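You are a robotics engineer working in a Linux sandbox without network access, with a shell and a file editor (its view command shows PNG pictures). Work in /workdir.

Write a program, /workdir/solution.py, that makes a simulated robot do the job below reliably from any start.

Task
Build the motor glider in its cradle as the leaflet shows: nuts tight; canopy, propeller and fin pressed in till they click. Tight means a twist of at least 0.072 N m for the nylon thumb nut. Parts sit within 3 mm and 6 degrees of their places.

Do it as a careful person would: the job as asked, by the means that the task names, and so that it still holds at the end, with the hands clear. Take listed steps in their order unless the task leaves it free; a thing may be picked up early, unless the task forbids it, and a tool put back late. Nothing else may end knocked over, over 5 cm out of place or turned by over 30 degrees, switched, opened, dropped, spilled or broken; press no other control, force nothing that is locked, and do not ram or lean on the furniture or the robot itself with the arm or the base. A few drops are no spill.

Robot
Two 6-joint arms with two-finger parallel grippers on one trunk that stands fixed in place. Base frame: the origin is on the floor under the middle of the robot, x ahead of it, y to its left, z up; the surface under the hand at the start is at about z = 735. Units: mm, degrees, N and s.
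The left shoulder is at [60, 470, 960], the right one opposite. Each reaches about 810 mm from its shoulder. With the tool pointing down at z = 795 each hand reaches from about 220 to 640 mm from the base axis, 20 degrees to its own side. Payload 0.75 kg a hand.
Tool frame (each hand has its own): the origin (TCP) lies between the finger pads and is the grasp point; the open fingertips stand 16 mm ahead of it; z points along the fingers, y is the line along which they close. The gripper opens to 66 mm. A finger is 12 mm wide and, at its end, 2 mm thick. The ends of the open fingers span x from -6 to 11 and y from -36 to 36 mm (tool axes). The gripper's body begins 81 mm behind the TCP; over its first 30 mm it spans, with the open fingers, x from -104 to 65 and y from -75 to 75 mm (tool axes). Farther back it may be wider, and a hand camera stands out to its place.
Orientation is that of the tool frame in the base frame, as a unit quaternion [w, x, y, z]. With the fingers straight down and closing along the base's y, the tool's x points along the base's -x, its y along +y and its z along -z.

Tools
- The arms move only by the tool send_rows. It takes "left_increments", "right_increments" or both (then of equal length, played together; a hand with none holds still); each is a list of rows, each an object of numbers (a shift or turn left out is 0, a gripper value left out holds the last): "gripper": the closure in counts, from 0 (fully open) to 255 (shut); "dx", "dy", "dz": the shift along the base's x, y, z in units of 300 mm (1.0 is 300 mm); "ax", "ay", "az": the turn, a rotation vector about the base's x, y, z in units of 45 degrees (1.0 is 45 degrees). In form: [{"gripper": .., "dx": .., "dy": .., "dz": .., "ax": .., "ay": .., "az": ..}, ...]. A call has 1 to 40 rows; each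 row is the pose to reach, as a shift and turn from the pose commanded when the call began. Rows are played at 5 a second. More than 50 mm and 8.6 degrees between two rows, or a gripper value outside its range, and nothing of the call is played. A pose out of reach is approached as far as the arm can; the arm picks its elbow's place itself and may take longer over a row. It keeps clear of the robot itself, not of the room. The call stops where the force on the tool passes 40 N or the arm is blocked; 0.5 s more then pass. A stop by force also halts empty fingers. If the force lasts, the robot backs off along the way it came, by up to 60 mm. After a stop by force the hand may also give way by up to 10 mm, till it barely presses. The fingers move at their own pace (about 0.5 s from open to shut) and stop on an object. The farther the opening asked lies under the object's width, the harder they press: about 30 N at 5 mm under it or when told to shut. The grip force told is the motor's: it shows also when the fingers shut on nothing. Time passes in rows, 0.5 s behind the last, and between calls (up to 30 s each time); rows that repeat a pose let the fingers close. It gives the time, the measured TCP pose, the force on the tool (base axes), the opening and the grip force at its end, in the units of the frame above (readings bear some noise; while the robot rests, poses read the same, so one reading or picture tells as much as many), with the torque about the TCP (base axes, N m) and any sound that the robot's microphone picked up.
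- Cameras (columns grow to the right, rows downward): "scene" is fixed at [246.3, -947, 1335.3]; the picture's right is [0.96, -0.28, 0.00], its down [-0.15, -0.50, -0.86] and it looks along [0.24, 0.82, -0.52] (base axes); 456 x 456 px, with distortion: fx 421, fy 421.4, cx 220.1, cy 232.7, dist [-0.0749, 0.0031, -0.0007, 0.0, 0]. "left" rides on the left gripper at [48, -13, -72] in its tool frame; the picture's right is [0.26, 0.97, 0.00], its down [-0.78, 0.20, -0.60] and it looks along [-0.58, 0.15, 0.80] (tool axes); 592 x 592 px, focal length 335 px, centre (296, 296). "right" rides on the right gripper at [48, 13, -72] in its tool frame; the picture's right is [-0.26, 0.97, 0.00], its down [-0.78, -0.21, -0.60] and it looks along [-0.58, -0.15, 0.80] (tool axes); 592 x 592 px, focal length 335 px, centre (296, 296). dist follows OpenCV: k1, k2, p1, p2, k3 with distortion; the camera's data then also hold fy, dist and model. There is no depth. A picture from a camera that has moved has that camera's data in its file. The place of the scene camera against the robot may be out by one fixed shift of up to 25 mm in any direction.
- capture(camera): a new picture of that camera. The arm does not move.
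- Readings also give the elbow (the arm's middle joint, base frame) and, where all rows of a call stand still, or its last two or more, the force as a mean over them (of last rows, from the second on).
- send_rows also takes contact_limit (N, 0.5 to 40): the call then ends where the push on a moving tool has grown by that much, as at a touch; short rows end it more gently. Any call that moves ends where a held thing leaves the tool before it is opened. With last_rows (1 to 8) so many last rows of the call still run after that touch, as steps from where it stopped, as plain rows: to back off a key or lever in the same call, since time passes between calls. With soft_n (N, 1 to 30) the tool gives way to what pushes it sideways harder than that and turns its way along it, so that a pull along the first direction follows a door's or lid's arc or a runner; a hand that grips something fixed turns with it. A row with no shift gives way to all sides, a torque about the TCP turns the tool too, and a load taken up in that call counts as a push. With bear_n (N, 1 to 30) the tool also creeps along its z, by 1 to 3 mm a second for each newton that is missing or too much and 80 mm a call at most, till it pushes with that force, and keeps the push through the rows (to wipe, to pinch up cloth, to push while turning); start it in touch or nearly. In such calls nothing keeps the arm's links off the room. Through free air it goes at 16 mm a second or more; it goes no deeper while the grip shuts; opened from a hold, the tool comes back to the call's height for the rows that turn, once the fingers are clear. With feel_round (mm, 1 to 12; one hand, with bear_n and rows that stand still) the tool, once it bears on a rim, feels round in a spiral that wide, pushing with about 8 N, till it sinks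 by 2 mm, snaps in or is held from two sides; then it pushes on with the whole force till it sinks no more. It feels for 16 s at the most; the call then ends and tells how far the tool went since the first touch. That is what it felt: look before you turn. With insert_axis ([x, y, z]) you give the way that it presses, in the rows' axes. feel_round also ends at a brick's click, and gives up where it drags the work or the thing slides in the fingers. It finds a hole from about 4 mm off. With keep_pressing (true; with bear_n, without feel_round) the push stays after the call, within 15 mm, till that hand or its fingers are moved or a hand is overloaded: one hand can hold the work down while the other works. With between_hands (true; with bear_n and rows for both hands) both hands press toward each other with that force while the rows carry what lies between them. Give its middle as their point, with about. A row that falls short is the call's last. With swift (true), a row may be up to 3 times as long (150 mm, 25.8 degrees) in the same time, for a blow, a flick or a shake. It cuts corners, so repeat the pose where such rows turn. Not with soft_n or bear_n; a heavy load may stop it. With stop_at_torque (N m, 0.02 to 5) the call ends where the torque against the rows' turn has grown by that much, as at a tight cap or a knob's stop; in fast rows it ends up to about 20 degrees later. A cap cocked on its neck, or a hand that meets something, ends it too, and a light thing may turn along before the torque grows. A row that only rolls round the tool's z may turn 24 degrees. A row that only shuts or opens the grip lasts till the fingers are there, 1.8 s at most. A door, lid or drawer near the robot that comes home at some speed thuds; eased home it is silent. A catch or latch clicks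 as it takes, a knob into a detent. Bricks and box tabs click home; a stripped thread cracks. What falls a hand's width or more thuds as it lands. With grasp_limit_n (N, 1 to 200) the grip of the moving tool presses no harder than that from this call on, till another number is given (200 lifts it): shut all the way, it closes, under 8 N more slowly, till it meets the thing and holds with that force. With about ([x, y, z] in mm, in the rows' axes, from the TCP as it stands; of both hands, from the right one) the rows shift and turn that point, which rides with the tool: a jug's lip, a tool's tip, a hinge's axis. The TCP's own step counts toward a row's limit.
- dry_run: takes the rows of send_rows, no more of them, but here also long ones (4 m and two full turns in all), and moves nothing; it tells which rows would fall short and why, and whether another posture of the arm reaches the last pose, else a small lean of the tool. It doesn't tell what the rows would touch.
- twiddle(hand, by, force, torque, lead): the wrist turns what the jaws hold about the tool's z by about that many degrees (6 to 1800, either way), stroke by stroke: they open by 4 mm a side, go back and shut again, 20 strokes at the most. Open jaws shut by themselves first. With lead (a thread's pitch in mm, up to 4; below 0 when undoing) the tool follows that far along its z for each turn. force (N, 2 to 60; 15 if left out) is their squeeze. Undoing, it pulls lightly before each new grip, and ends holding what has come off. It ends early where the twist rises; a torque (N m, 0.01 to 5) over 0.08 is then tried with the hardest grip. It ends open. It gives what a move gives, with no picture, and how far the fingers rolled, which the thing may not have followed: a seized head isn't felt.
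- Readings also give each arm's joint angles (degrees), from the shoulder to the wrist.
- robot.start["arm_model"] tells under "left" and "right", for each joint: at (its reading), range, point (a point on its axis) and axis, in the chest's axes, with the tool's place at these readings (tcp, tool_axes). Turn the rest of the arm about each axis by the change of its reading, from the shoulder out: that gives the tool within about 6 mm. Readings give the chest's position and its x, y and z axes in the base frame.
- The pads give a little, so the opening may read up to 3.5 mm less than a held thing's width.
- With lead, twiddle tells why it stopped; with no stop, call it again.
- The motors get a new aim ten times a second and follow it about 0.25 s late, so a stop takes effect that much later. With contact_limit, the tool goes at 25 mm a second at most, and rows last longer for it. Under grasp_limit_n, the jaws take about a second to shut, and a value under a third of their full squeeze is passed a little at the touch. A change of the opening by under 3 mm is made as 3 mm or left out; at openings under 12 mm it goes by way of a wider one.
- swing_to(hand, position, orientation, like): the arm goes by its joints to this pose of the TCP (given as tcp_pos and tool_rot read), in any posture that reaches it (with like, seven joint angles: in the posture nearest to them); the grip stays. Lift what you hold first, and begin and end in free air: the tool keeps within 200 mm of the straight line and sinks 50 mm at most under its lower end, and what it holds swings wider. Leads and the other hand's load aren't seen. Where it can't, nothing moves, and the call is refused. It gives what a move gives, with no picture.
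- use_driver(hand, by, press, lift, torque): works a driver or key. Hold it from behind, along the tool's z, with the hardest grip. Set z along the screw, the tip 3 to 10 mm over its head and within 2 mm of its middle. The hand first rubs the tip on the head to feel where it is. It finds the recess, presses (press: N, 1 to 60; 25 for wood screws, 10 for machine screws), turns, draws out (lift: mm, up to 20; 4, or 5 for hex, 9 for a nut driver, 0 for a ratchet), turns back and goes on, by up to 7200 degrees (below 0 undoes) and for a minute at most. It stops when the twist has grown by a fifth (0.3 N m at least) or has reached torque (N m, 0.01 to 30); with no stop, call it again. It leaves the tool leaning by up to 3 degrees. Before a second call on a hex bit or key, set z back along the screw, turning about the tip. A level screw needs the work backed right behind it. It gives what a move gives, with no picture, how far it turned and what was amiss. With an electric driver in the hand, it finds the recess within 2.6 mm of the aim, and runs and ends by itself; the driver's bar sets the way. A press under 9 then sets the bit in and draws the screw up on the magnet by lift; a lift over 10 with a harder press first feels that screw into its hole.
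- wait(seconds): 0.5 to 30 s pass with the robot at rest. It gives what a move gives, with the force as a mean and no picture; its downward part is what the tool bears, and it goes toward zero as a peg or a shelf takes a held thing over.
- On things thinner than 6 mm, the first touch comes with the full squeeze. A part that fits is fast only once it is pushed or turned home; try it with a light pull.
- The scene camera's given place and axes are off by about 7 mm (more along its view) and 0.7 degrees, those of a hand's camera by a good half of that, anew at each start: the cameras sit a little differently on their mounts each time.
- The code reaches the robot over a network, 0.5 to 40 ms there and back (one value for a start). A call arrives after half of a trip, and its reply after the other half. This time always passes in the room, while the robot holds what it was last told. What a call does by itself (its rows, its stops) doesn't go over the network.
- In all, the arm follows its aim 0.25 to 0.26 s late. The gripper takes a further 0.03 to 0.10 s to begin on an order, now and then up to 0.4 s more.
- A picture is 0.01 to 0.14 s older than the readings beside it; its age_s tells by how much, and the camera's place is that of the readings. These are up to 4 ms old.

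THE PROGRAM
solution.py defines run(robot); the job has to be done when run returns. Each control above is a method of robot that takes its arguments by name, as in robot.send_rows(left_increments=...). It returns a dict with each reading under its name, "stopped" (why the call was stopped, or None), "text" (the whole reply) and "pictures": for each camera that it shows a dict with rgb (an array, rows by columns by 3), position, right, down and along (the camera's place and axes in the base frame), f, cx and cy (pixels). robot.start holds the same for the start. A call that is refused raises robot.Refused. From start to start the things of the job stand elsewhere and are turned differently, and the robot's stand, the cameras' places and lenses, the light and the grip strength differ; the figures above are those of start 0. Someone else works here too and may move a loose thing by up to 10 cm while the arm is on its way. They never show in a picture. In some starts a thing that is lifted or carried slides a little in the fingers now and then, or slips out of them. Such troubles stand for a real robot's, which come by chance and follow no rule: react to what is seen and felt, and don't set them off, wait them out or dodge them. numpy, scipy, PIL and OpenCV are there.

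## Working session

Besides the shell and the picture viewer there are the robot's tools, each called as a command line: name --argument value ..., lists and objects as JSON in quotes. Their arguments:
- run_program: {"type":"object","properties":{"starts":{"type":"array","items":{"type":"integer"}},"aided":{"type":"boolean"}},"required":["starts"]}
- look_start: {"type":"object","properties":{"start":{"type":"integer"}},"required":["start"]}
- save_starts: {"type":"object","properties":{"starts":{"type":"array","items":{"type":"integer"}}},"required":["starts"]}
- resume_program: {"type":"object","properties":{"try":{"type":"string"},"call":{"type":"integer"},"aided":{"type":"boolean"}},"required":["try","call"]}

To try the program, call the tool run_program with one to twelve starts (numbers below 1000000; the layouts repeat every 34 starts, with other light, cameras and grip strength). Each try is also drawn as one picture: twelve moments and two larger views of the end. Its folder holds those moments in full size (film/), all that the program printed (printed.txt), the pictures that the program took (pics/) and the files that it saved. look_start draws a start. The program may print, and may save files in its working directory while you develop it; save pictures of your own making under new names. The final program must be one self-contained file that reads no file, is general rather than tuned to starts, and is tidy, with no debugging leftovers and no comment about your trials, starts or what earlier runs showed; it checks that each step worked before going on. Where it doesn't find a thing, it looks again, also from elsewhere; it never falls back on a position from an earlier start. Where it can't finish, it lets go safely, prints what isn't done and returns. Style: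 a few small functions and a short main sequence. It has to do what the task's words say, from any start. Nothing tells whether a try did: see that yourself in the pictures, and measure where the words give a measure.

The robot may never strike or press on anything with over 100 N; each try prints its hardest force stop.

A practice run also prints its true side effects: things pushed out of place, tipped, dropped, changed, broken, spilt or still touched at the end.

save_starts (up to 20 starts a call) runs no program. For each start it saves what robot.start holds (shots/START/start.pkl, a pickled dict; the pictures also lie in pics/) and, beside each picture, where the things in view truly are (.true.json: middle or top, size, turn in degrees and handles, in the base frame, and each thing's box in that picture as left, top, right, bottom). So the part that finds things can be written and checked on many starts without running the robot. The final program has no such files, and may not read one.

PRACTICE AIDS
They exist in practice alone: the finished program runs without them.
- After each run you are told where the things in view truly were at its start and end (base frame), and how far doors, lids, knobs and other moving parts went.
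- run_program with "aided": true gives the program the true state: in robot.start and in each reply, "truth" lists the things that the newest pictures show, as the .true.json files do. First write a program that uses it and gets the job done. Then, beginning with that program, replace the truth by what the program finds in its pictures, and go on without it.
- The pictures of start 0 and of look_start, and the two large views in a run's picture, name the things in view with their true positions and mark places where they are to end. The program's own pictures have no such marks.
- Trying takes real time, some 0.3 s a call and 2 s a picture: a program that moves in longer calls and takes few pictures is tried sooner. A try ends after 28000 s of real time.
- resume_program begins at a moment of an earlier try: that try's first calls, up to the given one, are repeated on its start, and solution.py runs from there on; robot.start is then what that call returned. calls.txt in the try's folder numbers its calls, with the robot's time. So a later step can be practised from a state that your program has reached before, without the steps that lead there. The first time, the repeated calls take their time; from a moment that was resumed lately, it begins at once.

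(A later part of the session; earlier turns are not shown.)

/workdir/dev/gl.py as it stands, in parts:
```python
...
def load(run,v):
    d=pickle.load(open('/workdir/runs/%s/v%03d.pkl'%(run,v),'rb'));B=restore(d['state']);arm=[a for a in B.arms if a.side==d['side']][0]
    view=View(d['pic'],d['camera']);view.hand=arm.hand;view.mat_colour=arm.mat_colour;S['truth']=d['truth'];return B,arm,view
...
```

run_program --starts '[312,313,314,315,316,317,318,319,320,321,322,323]'

```text
start 312: the program ran to its end; ended at 1384 s after 575 calls; force stops 0; side effects: none; picture: runs/060_start312/film.png
truly, at the start (base frame, mm): slim battery middle [423.0, 212.0, 757.0], turned -67.0 degrees; glider receiver middle [529.0, 69.0, 757.0], turned -49.0 degrees; tail servo middle [407.0, -199.0, 760.0], turned -68.0 degrees; tail servo middle [312.0, -448.0, 760.0], turned 48.0 degrees; glider wing middle [340.0, -70.0, 769.0], turned 0.0 degrees; glider tailplane middle [475.0, -354.0, 759.0], turned -90.0 degrees; glider canopy middle [519.0, 189.0, 759.0], turned 94.0 degrees; nylon thumb nut middle [557.0, 301.0, 753.0], turned -88.0 degrees; glider fin middle [555.0, -458.0, 789.0], turned -90.0 degrees; glider propeller middle [457.0, 311.0, 768.0], turned -180.0 degrees; glider fuselage middle [470.0, -74.0, 815.0], turned -90.0 degrees; blue project board middle [455.0, -70.0, 771.0], turned -90.0 degrees
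truly, at the end (base frame, mm): tail servo middle [474.0, -136.0, 814.0], turned -89.0 degrees; tail servo middle [474.0, -104.0, 814.0], turned -89.0 degrees; glider wing middle [341.0, -68.0, 769.0], turned -4.0 degrees; glider tailplane middle [476.0, -199.0, 840.0], turned -140.0 degrees; glider canopy middle [471.0, 57.0, 823.0], turned -88.0 degrees; nylon thumb nut middle [564.0, 307.0, 753.0], turned -88.0 degrees; nylon thumb nut middle [421.0, -455.0, 753.0], turned -134.0 degrees; glider fin middle [557.0, -450.0, 789.0], turned -89.0 degrees; glider propeller middle [470.0, 146.0, 803.0], turned -179.0 degrees; carbon arm middle [199.0, 634.0, 952.0], turned 3.0 degrees; racing drone middle [408.0, 731.0, 963.0], turned -2.0 degrees
keep_in_reach: the nut cannot be reached
install: the slot for the fin is not seen
recheck: the tailplane is not seen in its seat
install: the tailplane does not sit right
install: the tailplane has slipped out
install: the tailplane cannot be reached
install: the tailplane cannot be reached
install: the tailplane cannot be reached
install: the tailplane cannot be reached
install: the tailplane cannot be reached
install: the tailplane cannot be reached
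install: the tailplane cannot be reached
install: the tailplane cannot be reached
install: the tailplane cannot be reached
Not done: the tailplane is not built in; the fin is not built in; the wing is not built in; the nut is not built in; the nut is not built in

start 313: the program ran to its end; ended at 1173 s after 485 calls; force stops 0; side effects: none; picture: runs/060_start313/film.png
truly, at the start (base frame, mm): slim battery middle [469.0, 41.0, 757.0], turned -103.0 degrees; glider receiver middle [564.0, 410.0, 757.0], turned 140.0 degrees; tail servo middle [399.0, -322.0, 760.0], turned 123.0 degrees; tail servo middle [420.0, -411.0, 760.0], turned -13.0 degrees; glider wing middle [390.0, -20.0, 769.0], turned 0.0 degrees; glider tailplane middle [525.0, -304.0, 759.0], turned -90.0 degrees; glider canopy middle [571.0, 259.0, 759.0], turned -141.0 degrees; nylon thumb nut middle [662.0, 352.0, 753.0], turned 113.0 degrees; nylon thumb nut middle [593.0, -69.0, 753.0], turned -76.0 degrees; glider fin middle [605.0, -408.0, 789.0], turned -90.0 degrees; glider propeller middle [507.0, 361.0, 768.0], turned -180.0 degrees; glider fuselage middle [520.0, -24.0, 815.0], turned -90.0 degrees; blue project board middle [505.0, -20.0, 771.0], turned -90.0 degrees
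truly, at the end (base frame, mm): tail servo middle [522.0, -88.0, 814.0], turned -89.0 degrees; tail servo middle [522.0, -56.0, 814.0], turned -89.0 degrees; glider wing middle [520.0, 11.0, 837.0], turned -89.0 degrees; glider tailplane middle [524.0, -193.0, 813.0], turned -89.0 degrees; glider canopy middle [520.0, 106.0, 823.0], turned -90.0 degrees; nylon thumb nut middle [521.0, 33.0, 842.0], turned -64.0 degrees; nylon thumb nut middle [521.0, -11.0, 842.0], turned 113.0 degrees; glider fin middle [524.0, -196.0, 842.0], turned -90.0 degrees; glider propeller middle [519.0, 194.0, 803.0], turned -179.0 degrees; carbon arm middle [249.0, 684.0, 952.0], turned 3.0 degrees; racing drone middle [458.0, 781.0, 963.0], turned -2.0 degrees
install: stopped in row 8 (left hand): the held thing left the tool; the commanded pose is now the measured one
The glider is built.

start 314: the program ran to its end; ended at 1710 s after 713 calls; force stops 0; side effects: none; picture: runs/060_start314/film.png
truly, at the start (base frame, mm): slim battery middle [451.0, 350.0, 757.0], turned 102.0 degrees; glider receiver middle [698.0, 555.0, 742.0], turned -173.0 degrees; tail servo middle [400.0, -295.0, 760.0], turned 62.0 degrees; tail servo middle [454.0, -257.0, 760.0], turned -4.0 degrees; glider wing middle [440.0, 80.0, 769.0], turned 0.0 degrees; glider tailplane middle [575.0, -204.0, 759.0], turned -90.0 degrees; glider canopy middle [613.0, 357.0, 759.0], turned 25.0 degrees; nylon thumb nut middle [712.0, 438.0, 753.0], turned 104.0 degrees; nylon thumb nut middle [626.0, -274.0, 753.0], turned 19.0 degrees; glider fin middle [655.0, -308.0, 789.0], turned -90.0 degrees; glider propeller middle [557.0, 461.0, 768.0], turned -180.0 degrees; glider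 fuselage middle [570.0, 76.0, 815.0], turned -90.0 degrees; blue project board middle [555.0, 80.0, 771.0], turned -90.0 degrees
truly, at the end (base frame, mm): tail servo middle [556.0, 9.0, 814.0], turned -94.0 degrees; tail servo middle [559.0, 41.0, 814.0], turned -93.0 degrees; glider wing middle [563.0, 108.0, 837.0], turned -93.0 degrees; glider tailplane middle [550.0, -96.0, 813.0], turned -93.0 degrees; glider canopy middle [567.0, 202.0, 823.0], turned -93.0 degrees; nylon thumb nut middle [563.0, 129.0, 842.0], turned -77.0 degrees; nylon thumb nut middle [561.0, 85.0, 842.0], turned -75.0 degrees; glider fin middle [550.0, -99.0, 842.0], turned -93.0 degrees; glider propeller middle [572.0, 290.0, 803.0], turned 177.0 degrees; carbon arm middle [299.0, 784.0, 952.0], turned 3.0 degrees; glider fuselage middle [560.0, 76.0, 815.0], turned -93.0 degrees
install: the servo does not sit right
install: the fin is not where it was
install: the wing does not sit right
install: the nut is not seen in its seat
The glider is built.

start 315: the program ran to its end; ended at 1568 s after 658 calls; force stops 6, the hardest at 40 N; side effects: none; picture: runs/060_start315/film.png
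truly, at the start (base frame, mm): slim battery middle [597.0, 455.0, 743.0], turned -17.0 degrees; glider receiver middle [696.0, 355.0, 757.0], turned -113.0 degrees; tail servo middle [462.0, -399.0, 760.0], turned 143.0 degrees; tail servo middle [490.0, -442.0, 760.0], turned -14.0 degrees; glider wing middle [440.0, -20.0, 769.0], turned 0.0 degrees; glider tailplane middle [575.0, -304.0, 759.0], turned -90.0 degrees; glider canopy middle [593.0, 262.0, 759.0], turned -83.0 degrees; nylon thumb nut middle [664.0, 77.0, 753.0], turned -147.0 degrees; nylon thumb nut middle [631.0, -64.0, 753.0], turned -79.0 degrees; glider fin middle [655.0, -408.0, 789.0], turned -90.0 degrees; glider propeller middle [557.0, 361.0, 768.0], turned -180.0 degrees; glider fuselage middle [570.0, -24.0, 815.0], turned -90.0 degrees; blue project board middle [555.0, -20.0, 771.0], turned -90.0 degrees
truly, at the end (base frame, mm): tail servo middle [576.0, -81.0, 814.0], turned -88.0 degrees; tail servo middle [575.0, -49.0, 814.0], turned -87.0 degrees; glider wing middle [571.0, 18.0, 837.0], turned -87.0 degrees; glider tailplane middle [580.0, -186.0, 813.0], turned -88.0 degrees; glider canopy middle [568.0, 112.0, 823.0], turned -88.0 degrees; nylon thumb nut middle [571.0, 39.0, 842.0], turned -118.0 degrees; nylon thumb nut middle [573.0, -5.0, 842.0], turned 75.0 degrees; glider fin middle [580.0, -190.0, 842.0], turned -89.0 degrees; glider propeller middle [564.0, 200.0, 803.0], turned -178.0 degrees; carbon arm middle [299.0, 684.0, 952.0], turned 3.0 degrees; racing drone middle [508.0, 781.0, 963.0], turned -2.0 degrees; drone prop middle [163.0, 718.0, 953.0], turned 8.0 degrees
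install: stopped in row 3 (left hand): the arm was blocked; the commanded pose is now the measured one
install: stopped in row 4 (left hand): the force on the tool passed its limit at 40 N (the readings are from after the stop); the commanded pose is now the measured one
settle: the glider is not found
settle: stopped in row 7 (left hand): the force on the tool passed its limit at 40 N (the readings are from after the stop); the commanded pose is now the measured one
settle: stopped in row 6 (left hand): the force on the tool passed its limit at 40 N (the readings are from after the stop); the commanded pose is now the measured one
Not done: the glider is not straight in its cradle

start 316: the program ran to its end; ended at 1782 s after 749 calls; force stops 0; side effects: none; picture: runs/060_start316/film.png
truly, at the start (base frame, mm): slim battery middle [567.0, 444.0, 752.0], turned -47.0 degrees; glider receiver middle [741.0, 389.0, 757.0], turned 52.0 degrees; tail servo middle [476.0, -374.0, 760.0], turned -159.0 degrees; tail servo middle [420.0, -430.0, 760.0], turned -71.0 degrees; glider wing middle [440.0, -20.0, 769.0], turned 0.0 degrees; glider tailplane middle [575.0, -304.0, 759.0], turned -90.0 degrees; glider canopy middle [632.0, 199.0, 759.0], turned 115.0 degrees; nylon thumb nut middle [650.0, -78.0, 753.0], turned -159.0 degrees; glider fin middle [655.0, -408.0, 789.0], turned -90.0 degrees; glider propeller middle [557.0, 361.0, 768.0], turned -180.0 degrees; glider fuselage middle [570.0, -24.0, 815.0], turned -90.0 degrees; blue project board middle [555.0, -20.0, 771.0], turned -90.0 degrees
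truly, at the end (base frame, mm): tail servo middle [573.0, -51.0, 814.0], turned -87.0 degrees; tail servo middle [574.0, -83.0, 814.0], turned -87.0 degrees; glider wing middle [570.0, 16.0, 837.0], turned -88.0 degrees; glider tailplane middle [579.0, -188.0, 813.0], turned -88.0 degrees; glider canopy middle [566.0, 111.0, 823.0], turned -87.0 degrees; nylon thumb nut middle [569.0, 38.0, 842.0], turned -66.0 degrees; nylon thumb nut middle [571.0, -6.0, 842.0], turned 29.0 degrees; glider fin middle [579.0, -191.0, 842.0], turned -88.0 degrees; glider propeller middle [563.0, 199.0, 803.0], turned -178.0 degrees; racing drone middle [508.0, 781.0, 963.0], turned -2.0 degrees
install: the canopy does not go in
settle: stopped in row 12 (left hand): the arm was blocked; the commanded pose is now the measured one
The glider is built.

start 317: the program ran to its end; ended at 1274 s after 518 calls; force stops 0; side effects: none; picture: runs/060_start317/film.png
truly, at the start (base frame, mm): slim battery middle [466.0, 348.0, 757.0], turned 122.0 degrees; glider receiver middle [643.0, 236.0, 757.0], turned 51.0 degrees; tail servo middle [459.0, -469.0, 760.0], turned -128.0 degrees; tail servo middle [438.0, -335.0, 760.0], turned -105.0 degrees; glider wing middle [440.0, -20.0, 769.0], turned 0.0 degrees; glider tailplane middle [575.0, -304.0, 759.0], turned -90.0 degrees; glider canopy middle [749.0, 373.0, 759.0], turned -164.0 degrees; nylon thumb nut middle [725.0, -430.0, 753.0], turned 57.0 degrees; glider fin middle [655.0, -408.0, 789.0], turned -90.0 degrees; glider propeller middle [557.0, 361.0, 768.0], turned -180.0 degrees; carbon arm middle [299.0, 684.0, 952.0], turned 3.0 degrees; drone prop middle [163.0, 718.0, 953.0], turned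 8.0 degrees; racing drone middle [508.0, 781.0, 963.0], turned -2.0 degrees; glider fuselage middle [570.0, -24.0, 815.0], turned -90.0 degrees; blue project board middle [555.0, -20.0, 771.0], turned -90.0 degrees
truly, at the end (base frame, mm): tail servo middle [576.0, -83.0, 814.0], turned -88.0 degrees; tail servo middle [574.0, -51.0, 814.0], turned -88.0 degrees; glider wing middle [572.0, 16.0, 837.0], turned -88.0 degrees; glider tailplane middle [578.0, -187.0, 813.0], turned -89.0 degrees; glider canopy middle [570.0, 111.0, 823.0], turned -89.0 degrees; nylon thumb nut middle [572.0, 38.0, 842.0], turned -121.0 degrees; nylon thumb nut middle [573.0, -6.0, 842.0], turned 179.0 degrees; glider fin middle [578.0, -191.0, 842.0], turned -89.0 degrees; glider propeller middle [568.0, 199.0, 803.0], turned -179.0 degrees; racing drone middle [508.0, 781.0, 963.0], turned -2.0 degrees
The glider is built.

start 318: the program ran to its end; ended at 1336 s after 564 calls; force stops 0; side effects: none; picture: runs/060_start318/film.png
truly, at the start (base frame, mm): slim battery middle [570.0, 227.0, 757.0], turned 99.0 degrees; glider receiver middle [644.0, 411.0, 757.0], turned -14.0 degrees; tail servo middle [519.0, -136.0, 760.0], turned -105.0 degrees; tail servo middle [473.0, -438.0, 760.0], turned -106.0 degrees; glider wing middle [440.0, -20.0, 769.0], turned 0.0 degrees; glider tailplane middle [575.0, -304.0, 759.0], turned -90.0 degrees; glider canopy middle [651.0, 158.0, 759.0], turned 92.0 degrees; nylon thumb nut middle [703.0, 398.0, 753.0], turned 34.0 degrees; glider fin middle [655.0, -408.0, 789.0], turned -90.0 degrees; glider propeller middle [557.0, 361.0, 768.0], turned -180.0 degrees; carbon arm middle [299.0, 684.0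, 952.0], turned 3.0 degrees; racing drone middle [508.0, 781.0, 963.0], turned -2.0 degrees; drone prop middle [696.0, 709.0, 953.0], turned -7.0 degrees; glider fuselage middle [570.0, -24.0, 815.0], turned -90.0 degrees; blue project board middle [555.0, -20.0, 771.0], turned -90.0 degrees
truly, at the end (base frame, mm): tail servo middle [575.0, -82.0, 814.0], turned -89.0 degrees; tail servo middle [574.0, -50.0, 814.0], turned -88.0 degrees; glider wing middle [571.0, 17.0, 837.0], turned -88.0 degrees; glider tailplane middle [578.0, -186.0, 813.0], turned -88.0 degrees; glider canopy middle [569.0, 112.0, 823.0], turned -88.0 degrees; nylon thumb nut middle [571.0, 39.0, 842.0], turned -123.0 degrees; nylon thumb nut middle [573.0, -5.0, 842.0], turned -42.0 degrees; glider fin middle [578.0, -190.0, 842.0], turned -88.0 degrees; glider propeller middle [567.0, 200.0, 803.0], turned -178.0 degrees; carbon arm middle [299.0, 684.0, 952.0], turned 3.0 degrees; racing drone middle [508.0, 781.0, 963.0], turned -2.0 degrees; drone prop middle [163.0, 718.0, 953.0], turned 8.0 degrees
The glider is built.

start 319: the program ran to its end; ended at 1255 s after 506 calls; force stops 0; side effects: none; picture: runs/060_start319/film.png
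truly, at the start (base frame, mm): slim battery middle [530.0, 205.0, 757.0], turned -87.0 degrees; glider receiver middle [638.0, 345.0, 757.0], turned -145.0 degrees; tail servo middle [470.0, -449.0, 760.0], turned 24.0 degrees; tail servo middle [396.0, -353.0, 760.0], turned -161.0 degrees; glider wing middle [440.0, -20.0, 769.0], turned 0.0 degrees; glider tailplane middle [575.0, -304.0, 759.0], turned -90.0 degrees; nylon thumb nut middle [715.0, 372.0, 753.0], turned -146.0 degrees; nylon thumb nut middle [730.0, -481.0, 741.0], turned -105.0 degrees; glider fin middle [655.0, -408.0, 789.0], turned -90.0 degrees; glider propeller middle [557.0, 361.0, 768.0], turned -180.0 degrees; carbon arm middle [299.0, 684.0, 952.0], turned 3.0 degrees; racing drone middle [508.0, 781.0, 963.0], turned -2.0 degrees; drone prop middle [696.0, 709.0, 953.0], turned -7.0 degrees
truly, at the end (base frame, mm): tail servo middle [574.0, -51.0, 814.0], turned -88.0 degrees; tail servo middle [574.0, -82.0, 814.0], turned -88.0 degrees; glider wing middle [571.0, 17.0, 837.0], turned -88.0 degrees; glider tailplane middle [577.0, -187.0, 813.0], turned -89.0 degrees; glider canopy middle [570.0, 110.0, 823.0], turned -88.0 degrees; nylon thumb nut middle [572.0, 38.0, 842.0], turned -68.0 degrees; nylon thumb nut middle [573.0, -6.0, 842.0], turned 90.0 degrees; glider fin middle [577.0, -191.0, 842.0], turned -90.0 degrees; glider propeller middle [567.0, 199.0, 803.0], turned -179.0 degrees; racing drone middle [508.0, 781.0, 963.0], turned -2.0 degrees; drone prop middle [696.0, 709.0, 953.0], turned -7.0 degrees
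The glider is built.

start 320: the program ran to its end; ended at 1402 s after 584 calls; force stops 0; side effects: none; picture: runs/060_start320/film.png
truly, at the start (base frame, mm): slim battery middle [506.0, 94.0, 757.0], turned -77.0 degrees; glider receiver middle [716.0, 421.0, 757.0], turned -118.0 degrees; tail servo middle [552.0, -360.0, 760.0], turned -107.0 degrees; tail servo middle [556.0, -428.0, 760.0], turned 144.0 degrees; glider wing middle [440.0, -20.0, 769.0], turned 0.0 degrees; glider tailplane middle [575.0, -304.0, 759.0], turned -90.0 degrees; glider canopy middle [604.0, 223.0, 759.0], turned -48.0 degrees; nylon thumb nut middle [643.0, 34.0, 753.0], turned 29.0 degrees; nylon thumb nut middle [655.0, 104.0, 753.0], turned -8.0 degrees; glider fin middle [655.0, -408.0, 789.0], turned -90.0 degrees; glider propeller middle [557.0, 361.0, 768.0], turned -180.0 degrees; glider fuselage middle [570.0, -24.0, 815.0], turned -90.0 degrees; blue project board middle [555.0, -20.0, 771.0], turned -90.0 degrees
truly, at the end (base frame, mm): tail servo middle [574.0, -85.0, 814.0], turned -89.0 degrees; tail servo middle [573.0, -53.0, 814.0], turned -89.0 degrees; glider wing middle [571.0, 14.0, 837.0], turned -89.0 degrees; glider tailplane middle [576.0, -190.0, 813.0], turned -89.0 degrees; glider canopy middle [569.0, 108.0, 823.0], turned -89.0 degrees; nylon thumb nut middle [572.0, -8.0, 842.0], turned 128.0 degrees; nylon thumb nut middle [571.0, 36.0, 842.0], turned 119.0 degrees; glider fin middle [576.0, -193.0, 842.0], turned -90.0 degrees; glider propeller middle [567.0, 196.0, 803.0], turned -179.0 degrees; carbon arm middle [299.0, 684.0, 952.0], turned 3.0 degrees; racing drone middle [508.0, 781.0, 963.0],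 turned -2.0 degrees; drone prop middle [163.0, 718.0, 953.0], turned 8.0 degrees
keep_in_reach: stopped in row 7 (left hand): the held thing left the tool; the commanded pose is now the measured one
install: the tailplane does not sit right
The glider is built.

start 321: the program ran to its end; ended at 1714 s after 733 calls; force stops 0; side effects: none; picture: runs/060_start321/film.png
truly, at the start (base frame, mm): slim battery middle [442.0, 362.0, 757.0], turned -124.0 degrees; glider receiver middle [594.0, 455.0, 742.0], turned 23.0 degrees; tail servo middle [414.0, -291.0, 760.0], turned 151.0 degrees; tail servo middle [531.0, -429.0, 760.0], turned 132.0 degrees; glider wing middle [440.0, -20.0, 769.0], turned 0.0 degrees; glider tailplane middle [575.0, -304.0, 759.0], turned -90.0 degrees; glider canopy middle [617.0, 275.0, 759.0], turned -75.0 degrees; glider fin middle [655.0, -408.0, 789.0], turned -90.0 degrees; glider propeller middle [557.0, 361.0, 768.0], turned -180.0 degrees; glider fuselage middle [570.0, -24.0, 815.0], turned -90.0 degrees; blue project board middle [555.0, -20.0, 771.0], turned -90.0 degrees
truly, at the end (base frame, mm): tail servo middle [576.0, -84.0, 814.0], turned -89.0 degrees; tail servo middle [575.0, -52.0, 814.0], turned -89.0 degrees; glider wing middle [573.0, 16.0, 837.0], turned -88.0 degrees; glider tailplane middle [578.0, -187.0, 813.0], turned -89.0 degrees; glider canopy middle [571.0, 111.0, 823.0], turned -88.0 degrees; nylon thumb nut middle [574.0, -6.0, 842.0], turned 23.0 degrees; nylon thumb nut middle [573.0, 38.0, 842.0], turned -128.0 degrees; glider fin middle [579.0, -191.0, 843.0], turned -90.0 degrees; glider propeller middle [569.0, 198.0, 803.0], turned -179.0 degrees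; carbon arm middle [299.0, 684.0, 952.0], turned 3.0 degrees; racing drone middle [508.0, 781.0, 963.0], turned -2.0 degrees
install: the nut was missed
The glider is built.

start 322: the program ran to its end; ended at 5373 s after 1648 calls; force stops 3, the hardest at 42 N; side effects: gl body tipped; picture: runs/060_start322/film.png
truly, at the start (base frame, mm): slim battery middle [531.0, 462.0, 743.0], turned -7.0 degrees; glider receiver middle [602.0, 263.0, 757.0], turned -107.0 degrees; tail servo middle [413.0, -413.0, 760.0], turned -97.0 degrees; tail servo middle [565.0, -429.0, 760.0], turned -99.0 degrees; glider wing middle [440.0, -20.0, 769.0], turned 0.0 degrees; glider tailplane middle [575.0, -304.0, 759.0], turned -90.0 degrees; glider canopy middle [730.0, 410.0, 759.0], turned -70.0 degrees; nylon thumb nut middle [664.0, 418.0, 753.0], turned -57.0 degrees; glider fin middle [655.0, -408.0, 789.0], turned -90.0 degrees; glider propeller middle [557.0, 361.0, 768.0], turned -180.0 degrees; glider fuselage middle [570.0, -24.0, 815.0], turned -90.0 degrees; blue project board middle [555.0, -20.0, 771.0], turned -90.0 degrees
truly, at the end (base frame, mm): tail servo middle [432.0, -311.0, 758.0], turned -63.0 degrees; tail servo middle [466.0, -325.0, 758.0], turned -66.0 degrees; glider wing middle [308.0, -2.0, 769.0], turned 28.0 degrees; glider tailplane middle [557.0, -420.0, 760.0], turned -38.0 degrees; glider canopy middle [325.0, -247.0, 766.0], turned -17.0 degrees; nylon thumb nut middle [505.0, 428.0, 753.0], turned -54.0 degrees; nylon thumb nut middle [419.0, -396.0, 753.0], turned -176.0 degrees; glider fin middle [571.0, -434.0, 787.0], turned -38.0 degrees; glider propeller middle [246.0, -208.0, 781.0],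 turned 72.0 degrees; carbon arm middle [299.0, 684.0, 952.0], turned 3.0 degrees; glider fuselage middle [448.0, -280.0, 772.0], turned -18.0 degrees; racing drone middle [508.0, 781.0, 963.0], turned -2.0 degrees
install: stopped in row 3 (left hand): the held thing left the tool; the commanded pose is now the measured one
keep_in_reach: stopped in row 11 (right hand): the held thing left the tool; the commanded pose is now the measured one
install: the glider is not found
secure: the fin has slipped out
settle: the glider is not found
recheck: the tailplane is not seen in its seat
settle: the glider is not found
install: not found: tailplane
settle: the glider is not found
install: not found: tailplane
settle: the glider is not found
install: not found: tailplane
settle: the glider is not found
install: not found: tailplane
settle: the glider is not found
install: not found: tailplane
settle: the glider is not found
install: not found: tailplane
settle: the glider is not found
install: not found: tailplane
settle: the glider is not found
install: not found: tailplane
settle: the glider is not found
install: the tailplane is not where it was
settle: the glider is not found
install: not found: tailplane
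settle: the glider is not found
install: not found: tailplane
return_board: stopped in row 15 (right hand): the force on the tool passed its limit at 42 N (the readings are from after the stop); the commanded pose is now the measured one
return_board: stopped in row 12 (right hand): the force on the tool passed its limit at 41 N (the readings are from after the stop); the commanded pose is now the measured one
return_board: stopped in row 12 (right hand): the force on the tool passed its limit at 42 N (the readings are from after the stop); the commanded pose is now the measured one
settle: the glider is not found
settle: the glider is not found
Not done: the board is not back in its place; the glider is not straight in its cradle; the tailplane is not built in; the fin is not built in; the wing is not built in; the nut is not built in; the nut is not built in

start 323: the program ran to its end; ended at 1158 s after 466 calls; force stops 0; side effects: none; picture: runs/060_start323/film.png
truly, at the start (base frame, mm): slim battery middle [495.0, 419.0, 757.0], turned -10.0 degrees; glider receiver middle [641.0, 194.0, 757.0], turned 89.0 degrees; tail servo middle [421.0, -333.0, 760.0], turned 83.0 degrees; tail servo middle [370.0, -250.0, 760.0], turned -91.0 degrees; glider wing middle [440.0, -20.0, 769.0], turned 0.0 degrees; glider tailplane middle [575.0, -304.0, 759.0], turned -90.0 degrees; glider canopy middle [665.0, 265.0, 759.0], turned -90.0 degrees; nylon thumb nut middle [715.0, 393.0, 753.0], turned 146.0 degrees; nylon thumb nut middle [742.0, -463.0, 753.0], turned 175.0 degrees; glider fin middle [655.0, -408.0, 789.0], turned -90.0 degrees; glider propeller middle [557.0, 361.0, 768.0], turned -180.0 degrees; glider fuselage middle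 [570.0, -24.0, 815.0], turned -90.0 degrees; blue project board middle [555.0, -20.0, 771.0], turned -90.0 degrees
truly, at the end (base frame, mm): tail servo middle [572.0, -51.0, 814.0], turned -88.0 degrees; tail servo middle [573.0, -83.0, 814.0], turned -88.0 degrees; glider wing middle [570.0, 16.0, 837.0], turned -89.0 degrees; glider tailplane middle [576.0, -188.0, 813.0], turned -89.0 degrees; glider canopy middle [568.0, 110.0, 823.0], turned -89.0 degrees; nylon thumb nut middle [570.0, 37.0, 842.0], turned -155.0 degrees; nylon thumb nut middle [571.0, -7.0, 842.0], turned 26.0 degrees; glider fin middle [576.0, -192.0, 842.0], turned -89.0 degrees; glider propeller middle [566.0, 198.0, 803.0], turned -179.0 degrees
The glider is built.
```

```bash
cd /workdir; ls runs/060_start315; ls runs/060_start315/pics | wc -l; tail -75 runs/060_start315/calls.txt | cut -c1-230
```

```text
calls.txt
film
film.png
pics
printed.txt
solution.py
334
584 1412.9 s send_rows
585 1416.0 s send_rows
586 1418.5 s send_rows
587 1419.4 s send_rows
588 1421.0 s send_rows
589 1422.7 s send_rows
590 1423.9 s send_rows
591 1424.0 s capture
592 1425.5 s send_rows
593 1428.5 s send_rows
594 1431.6 s send_rows
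595 1434.8 s send_rows
596 1437.9 s send_rows
597 1440.3 s send_rows
598 1443.2 s send_rows
599 1445.8 s send_rows
600 1446.7 s send_rows
601 1448.8 s send_rows
602 1451.0 s send_rows
603 1452.0 s send_rows
604 1453.5 s send_rows
605 1455.2 s send_rows
606 1455.3 s capture
607 1457.5 s send_rows
608 1457.5 s capture
609 1459.3 s send_rows
610 1459.3 s capture
611 1462.5 s send_rows
612 1465.6 s send_rows
613 1468.6 s send_rows
614 1470.5 s send_rows
615 1472.9 s send_rows
616 1473.6 s send_rows
617 1474.6 s send_rows
618 1476.3 s send_rows
619 1477.9 s send_rows
620 1477.9 s capture
621 1482.1 s send_rows
622 1485.1 s send_rows
623 1485.2 s capture
624 1488.2 s send_rows
625 1491.5 s send_rows
626 1495.1 s send_rows
627 1499.2 s send_rows
628 1500.2 s send_rows
629 1503.6 s send_rows
630 1503.6 s capture
631 1506.6 s send_rows
632 1510.0 s send_rows
633 1513.5 s send_rows
634 1515.0 s send_rows
635 1523.6 s send_rows
636 1524.3 s send_rows
637 1525.3 s send_rows
638 1527.4 s send_rows
639 1528.2 s send_rows
640 1529.1 s send_rows
641 1531.3 s send_rows
642 1534.7 s send_rows
643 1537.3 s send_rows
644 1537.3 s capture
645 1541.5 s send_rows
646 1541.6 s capture
647 1545.8 s send_rows
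648 1547.6 s send_rows
649 1547.6 s capture
650 1550.5 s send_rows
651 1550.5 s capture
652 1554.1 s send_rows
653 1554.2 s capture
654 1558.6 s send_rows
655 1558.7 s capture
656 1562.2 s send_rows
657 1563.8 s send_rows
658 1567.7 s send_rows
```

View /workdir/runs/060_start315/film.png

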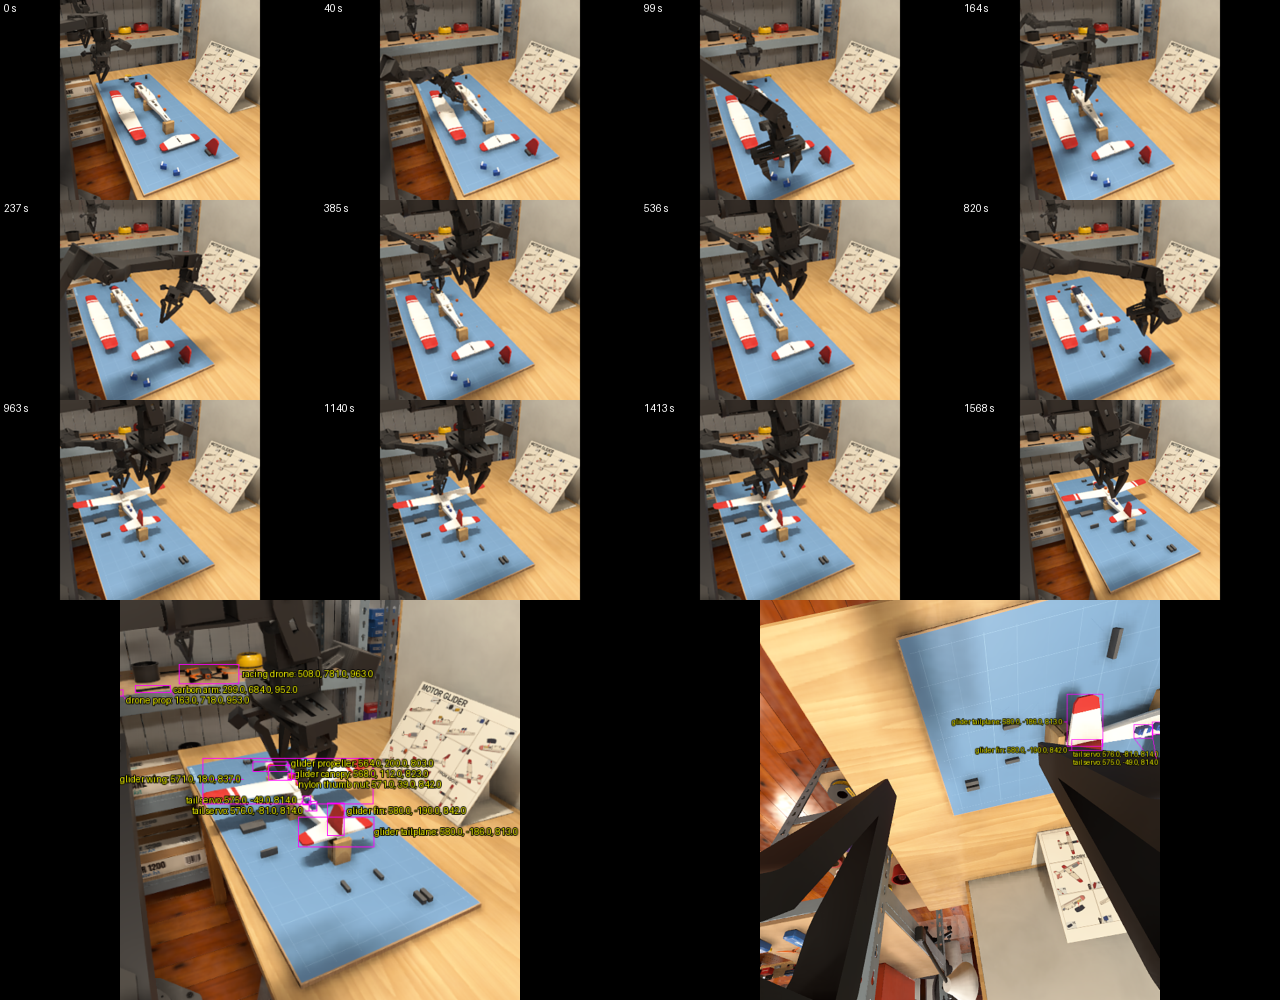

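```bash
cd /workdir/runs; grep -vE 'send_rows$|capture$' 060_start315/calls.txt | head; ls 060_start315/pics | tail -24 | grep png; ls 060_start315/film; python - <<'E'
import json,glob
for f in sorted(glob.glob('060_start315/pics/*.json'))[-16:]:
    d=json.load(open(f)); print(f[-16:], [round(v) for v in d['position']], [round(v,2) for v in d['along']], {k:v for k,v in d.items() if k in('time','call')})
E
cat 060_start315/printed.txt | cut -c1-100
```

```text
664_left.png
666_left.png
668_left.png
678_left.png
681_left.png
689_right.png
703_left.png
705_right.png
708_left.png
710_left.png
712_left.png
714_left.png
00_0s.png
01_40s.png
02_99s.png
03_164s.png
04_237s.png
05_385s.png
06_536s.png
07_820s.png
08_963s.png
09_1140s.png
10_1413s.png
11_1568s.png
s/615_right.json [459, -2, 946] [-0.29, -0.02, -0.96] {}
s/618_right.json [459, -4, 966] [-0.3, -0.04, -0.95] {}
cs/623_left.json [384, 26, 949] [0.59, -0.46, -0.67] {}
cs/649_left.json [390, 20, 946] [0.58, -0.46, -0.67] {}
cs/664_left.json [390, 23, 958] [0.57, -0.45, -0.69] {}
cs/666_left.json [353, 82, 1029] [0.43, -0.26, -0.87] {}
cs/668_left.json [397, 56, 961] [0.52, -0.35, -0.78] {}
cs/678_left.json [352, 84, 1024] [0.41, -0.25, -0.87] {}
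cs/681_left.json [327, 343, 897] [0.71, 0.2, -0.68] {}
s/689_right.json [344, -292, 892] [0.76, -0.1, -0.64] {}
cs/703_left.json [422, 204, 1005] [0.46, -0.28, -0.84] {}
s/705_right.json [439, -238, 1001] [0.47, 0.2, -0.86] {}
cs/708_left.json [450, 128, 1006] [0.42, -0.24, -0.88] {}
cs/710_left.json [421, 205, 994] [0.46, -0.25, -0.85] {}
cs/712_left.json [449, 253, 1034] [0.28, 0.2, -0.94] {}
cs/714_left.json [445, 128, 989] [0.29, -0.33, -0.9] {}
install: stopped in row 3 (left hand): the arm was blocked; the commanded pose is now the measured o
install: stopped in row 4 (left hand): the force on the tool passed its limit at 40 N (the readings 
settle: the glider is not found
settle: stopped in row 7 (left hand): the force on the tool passed its limit at 40 N (the readings a
settle: stopped in row 6 (left hand): the force on the tool passed its limit at 40 N (the readings a
Not done: the glider is not straight in its cradle
```

View /workdir/runs/060_start322/film.png

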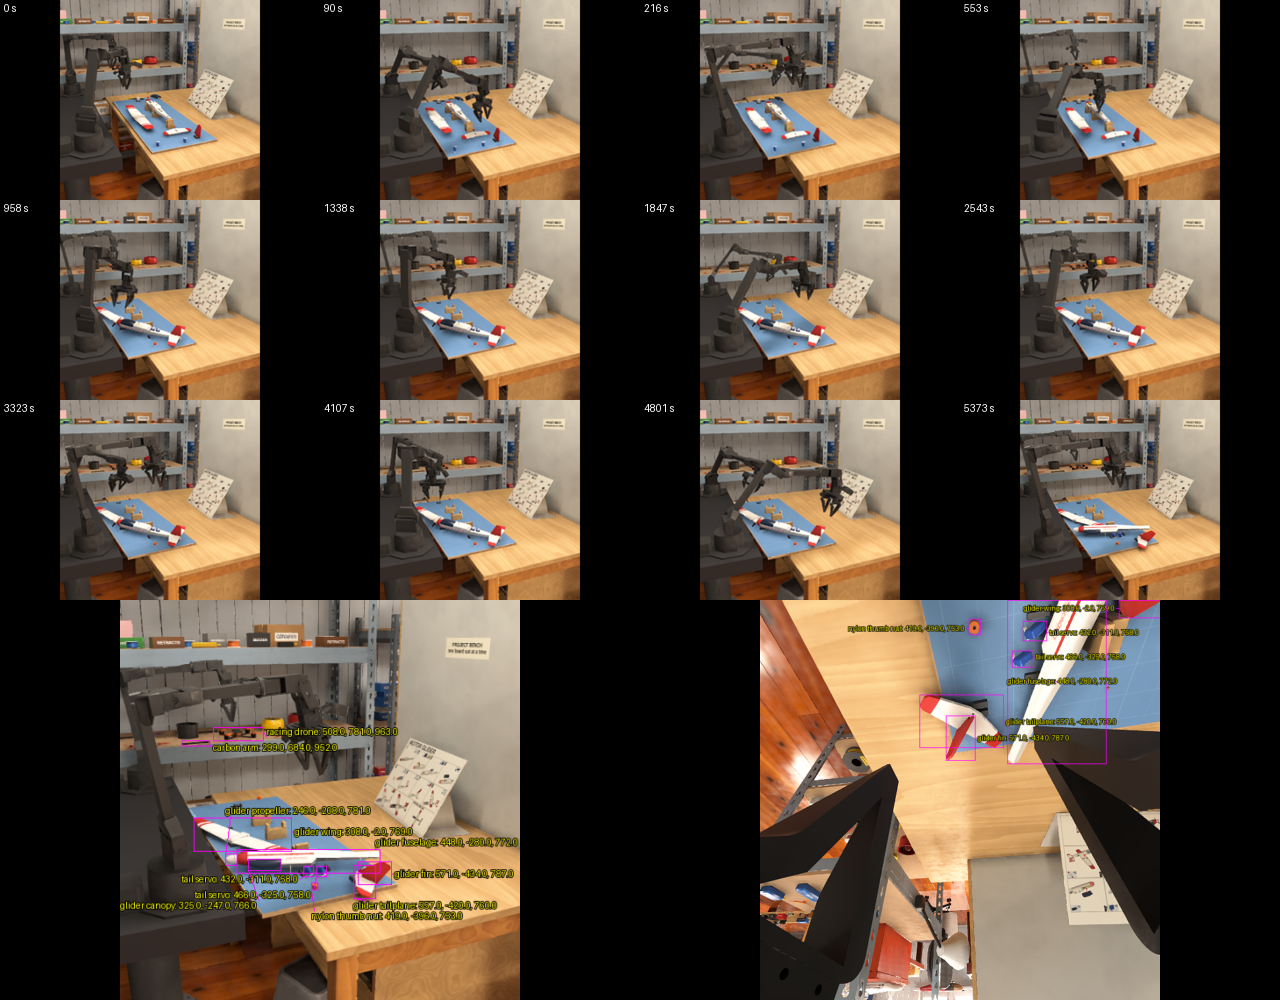

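View /workdir/runs/060_start312/film.png

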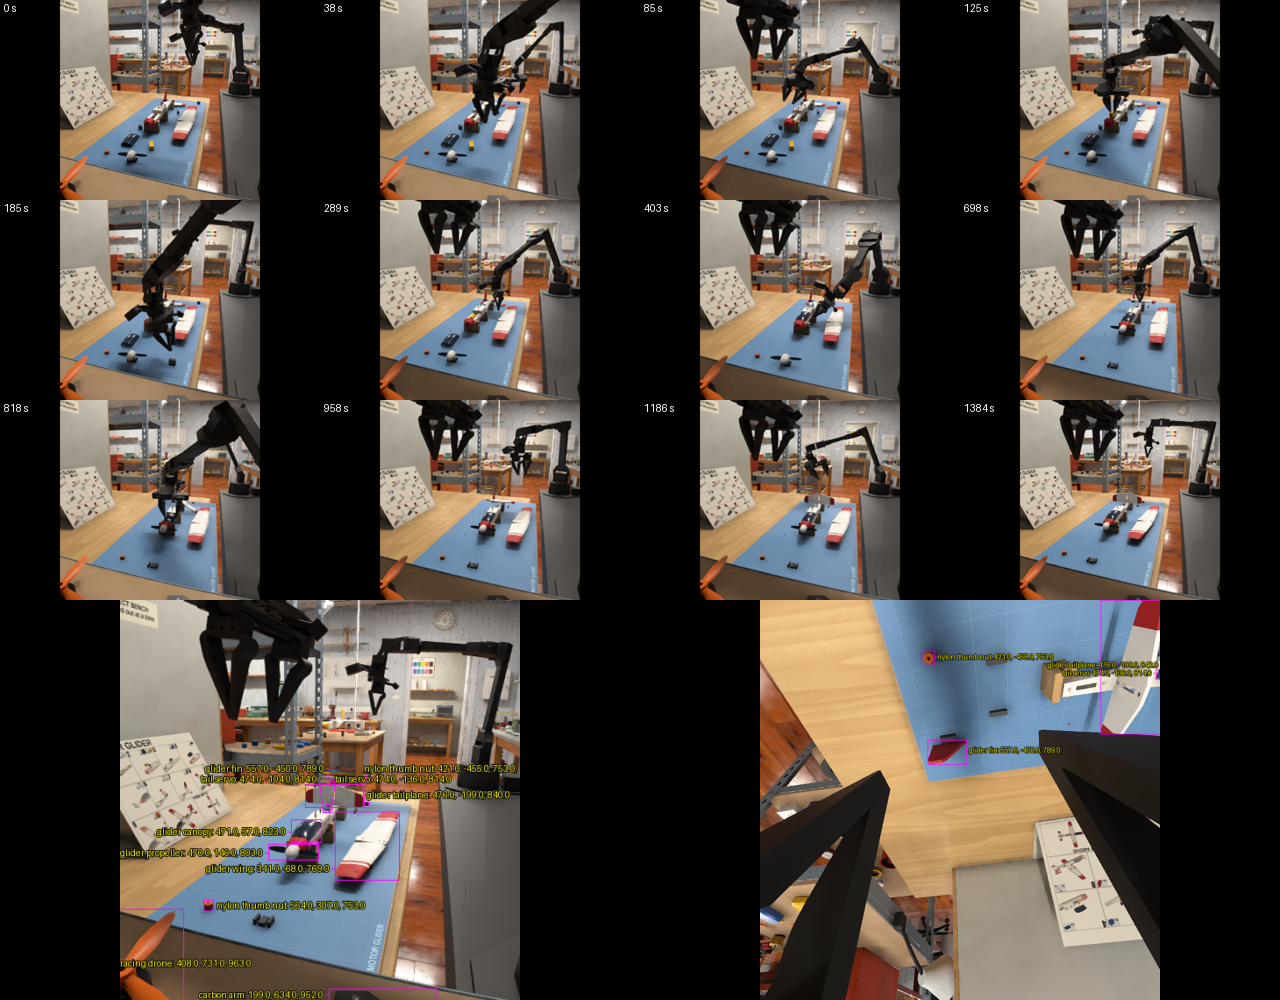

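```bash
cd /workdir/runs; cat > ../dev/sheet.py <<'E'
import sys,glob,json,cv2,numpy as np
run,lo,hi=sys.argv[1],int(sys.argv[2]),int(sys.argv[3]);out=sys.argv[4];size=int(sys.argv[5]) if len(sys.argv)>5 else 300
fs=[f for f in glob.glob(f'/workdir/runs/{run}/pics/*.png') if lo<=int(f.split('/')[-1].split('_')[0])<=hi]
fs.sort(key=lambda f:int(f.split('/')[-1].split('_')[0]))
ims=[]
for f in fs:
    im=cv2.resize(cv2.imread(f),(size,size),interpolation=cv2.INTER_AREA);d=json.load(open(f[:-3]+'json'))
    cv2.putText(im,f.split('/')[-1][:-4]+' '+str([round(v) for v in d['position']]),(2,14),0,0.45,(0,255,0),1);ims.append(im)
n=1500//size
while len(ims)%n: ims.append(ims[0]*0)
cv2.imwrite('/workdir/pics/'+out,np.vstack([np.hstack(ims[i:i+n]) for i in range(0,len(ims),n)]))
E
python - <<'E'
import json,glob
for run,lo,hi in (('060_start322',300,430),('060_start312',290,480)):
    print(run)
    for f in sorted(glob.glob(run+'/pics/*.json'),key=lambda f:int(f.split('/')[-1].split('_')[0])):
        n=int(f.split('/')[-1].split('_')[0])
        if lo<=n<=hi: d=json.load(open(f)); print(f.split('/')[-1][:-5][:5], [round(v) for v in d['position']],end='; ')
    print()
E
python ../dev/sheet.py 060_start315 600 720 a.png 300
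```

```text
060_start322
302_r [388, -51, 927]; 304_r [397, -408, 921]; 307_r [399, -408, 872]; 311_r [399, -408, 852]; 315_r [390, -85, 947]; 318_r [388, -81, 924]; 320_r [389, -82, 910]; 325_r [388, -84, 931]; 327_l [628, 393, 884]; 330_l [624, 387, 858]; 335_l [624, 388, 829]; 339_l [405, 75, 952]; 342_l [434, 76, 923]; 344_l [435, 74, 910]; 356_r [438, -214, 954]; 359_r [438, -213, 924]; 363_r [437, -214, 854]; 371_r [430, -503, 1025]; 374_r [406, -384, 912]; 376_l [398, 441, 897]; 379_l [393, 432, 864]; 383_l [395, 432, 844]; 386_l [433, 283, 899]; 388_r [413, -398, 877]; 396_l [402, 283, 875]; 398_l [403, 270, 874]; 410_r [401, -296, 906]; 413_r [401, -293, 874]; 417_r [402, -294, 848]; 422_r [392, -142, 943]; 425_r [392, -185, 914]; 
060_start312
291_l [379, 402, 898]; 294_l [373, 393, 864]; 298_l [374, 391, 842]; 301_l [442, 245, 896]; 303_r [388, -409, 874]; 311_l [378, 247, 874]; 313_l [380, 233, 873]; 325_r [364, -334, 905]; 329_r [369, -332, 870]; 334_r [369, -334, 844]; 338_r [359, -181, 940]; 341_r [353, -225, 910]; 349_r [354, -226, 932]; 351_r [480, -491, 964]; 354_r [478, -491, 927]; 358_r [478, -492, 866]; 361_r [392, -288, 972]; 365_r [388, -287, 941]; 367_r [388, -286, 932]; 369_r [390, -286, 934]; 371_r [388, -288, 950]; 373_r [390, -286, 963]; 376_l [313, 52, 1042]; 379_r [390, -289, 967]; 382_r [391, -288, 943]; 386_r [478, -493, 909]; 395_l [286, 122, 1036]; 397_l [319, 49, 1044]; 399_l [411, 20, 956]; 402_l [414, 24, 934]; 407_l [412, 23, 906]; 409_l [411, 24, 932]; 411_l [386, 19, 956]; 414_l [420, 26, 930]; 416_l [420, 26, 916]; 422_l [323, 43, 1049]; 425_r [270, -156, 1074]; 427_r [405, -392, 1068]; 431_l [314, 49, 1041]; 434_r [261, -153, 1069]; 436_r [404, -394, 1068]; 438_r [279, -230, 929]; 441_r [286, -230, 897]; 445_r [285, -230, 855];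 447_r [283, -233, 900]; 449_r [371, -175, 944]; 453_r [371, -222, 913]; 462_r [372, -223, 937]; 464_r [266, -154, 1076]; 467_l [314, 50, 1039]; 471_r [256, -157, 1071]; 473_r [403, -395, 1066]; 475_r [356, -210, 952]; 478_r [354, -211, 916]; 
```

View /workdir/pics/a.png

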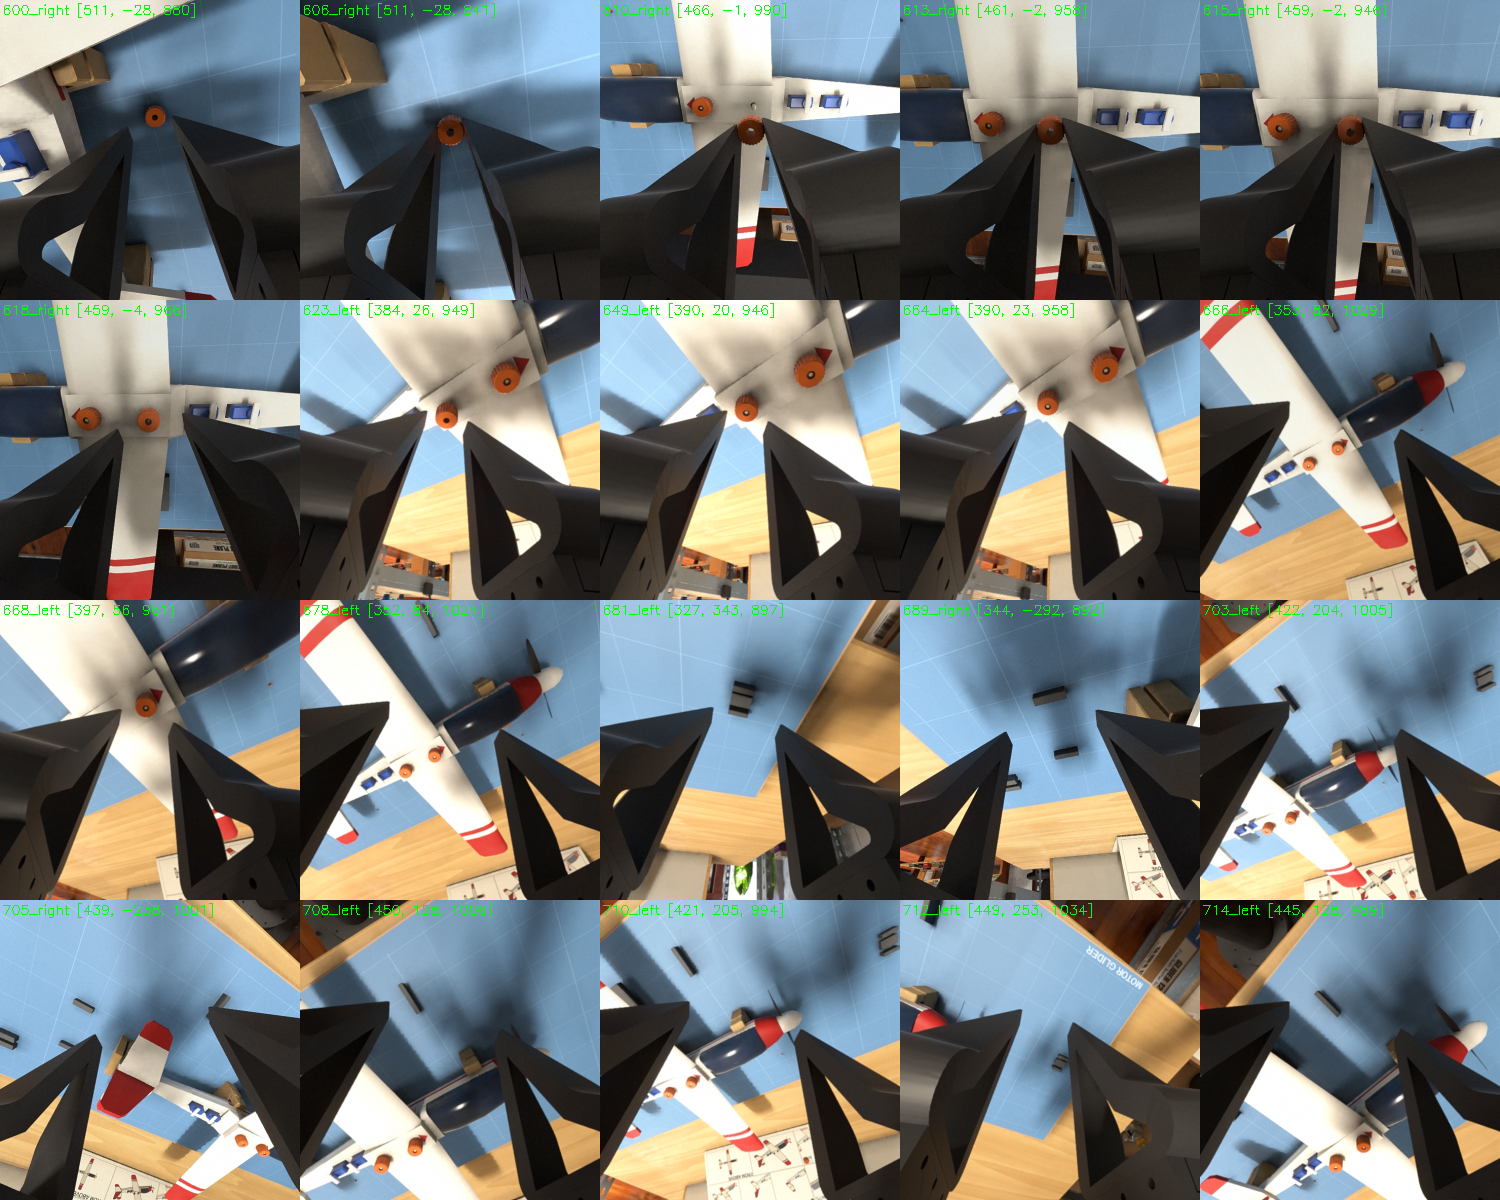

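```bash
cd /workdir/runs; python ../dev/sheet.py 060_start322 421 492 a.png 375;  python ../dev/sheet.py 060_start312 338 416 b.png 300; sed -n 385,445p 060_start322/calls.txt | tr '\n' ';'
```

```text
385 798.0 s send_rows;386 798.1 s capture;387 802.0 s send_rows;388 802.1 s capture;389 805.5 s send_rows;390 809.1 s send_rows;391 809.1 s capture;392 813.7 s send_rows;393 814.7 s send_rows;394 815.6 s send_rows;395 815.7 s capture;396 817.6 s send_rows;397 821.1 s send_rows;398 821.1 s capture;399 824.6 s send_rows;400 827.7 s send_rows;401 827.8 s capture;402 831.5 s send_rows;403 831.6 s capture;404 835.7 s send_rows;405 835.7 s capture;406 839.8 s send_rows;407 839.8 s capture;408 842.1 s send_rows;409 843.7 s send_rows;410 843.7 s capture;411 848.3 s send_rows;412 852.0 s send_rows;413 852.1 s capture;414 855.0 s send_rows;415 855.1 s capture;416 858.5 s send_rows;417 858.6 s capture;418 862.8 s send_rows;419 862.8 s capture;420 865.9 s send_rows;421 865.9 s capture;422 868.2 s send_rows;423 872.5 s send_rows;424 872.5 s capture;425 873.5 s send_rows;426 875.5 s send_rows;427 877.2 s send_rows;428 877.2 s capture;429 880.1 s send_rows;430 880.2 s capture;431 883.6 s send_rows;432 883.7 s capture;433 886.3 s send_rows;434 886.3 s capture;435 890.1 s send_rows;436 890.1 s capture;437 892.1 s send_rows;438 892.2 s capture;439 895.1 s send_rows;440 895.2 s capture;441 896.7 s send_rows;442 898.6 s send_rows;443 902.1 s send_rows;444 905.7 s send_rows;445 905.7 s capture;
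```

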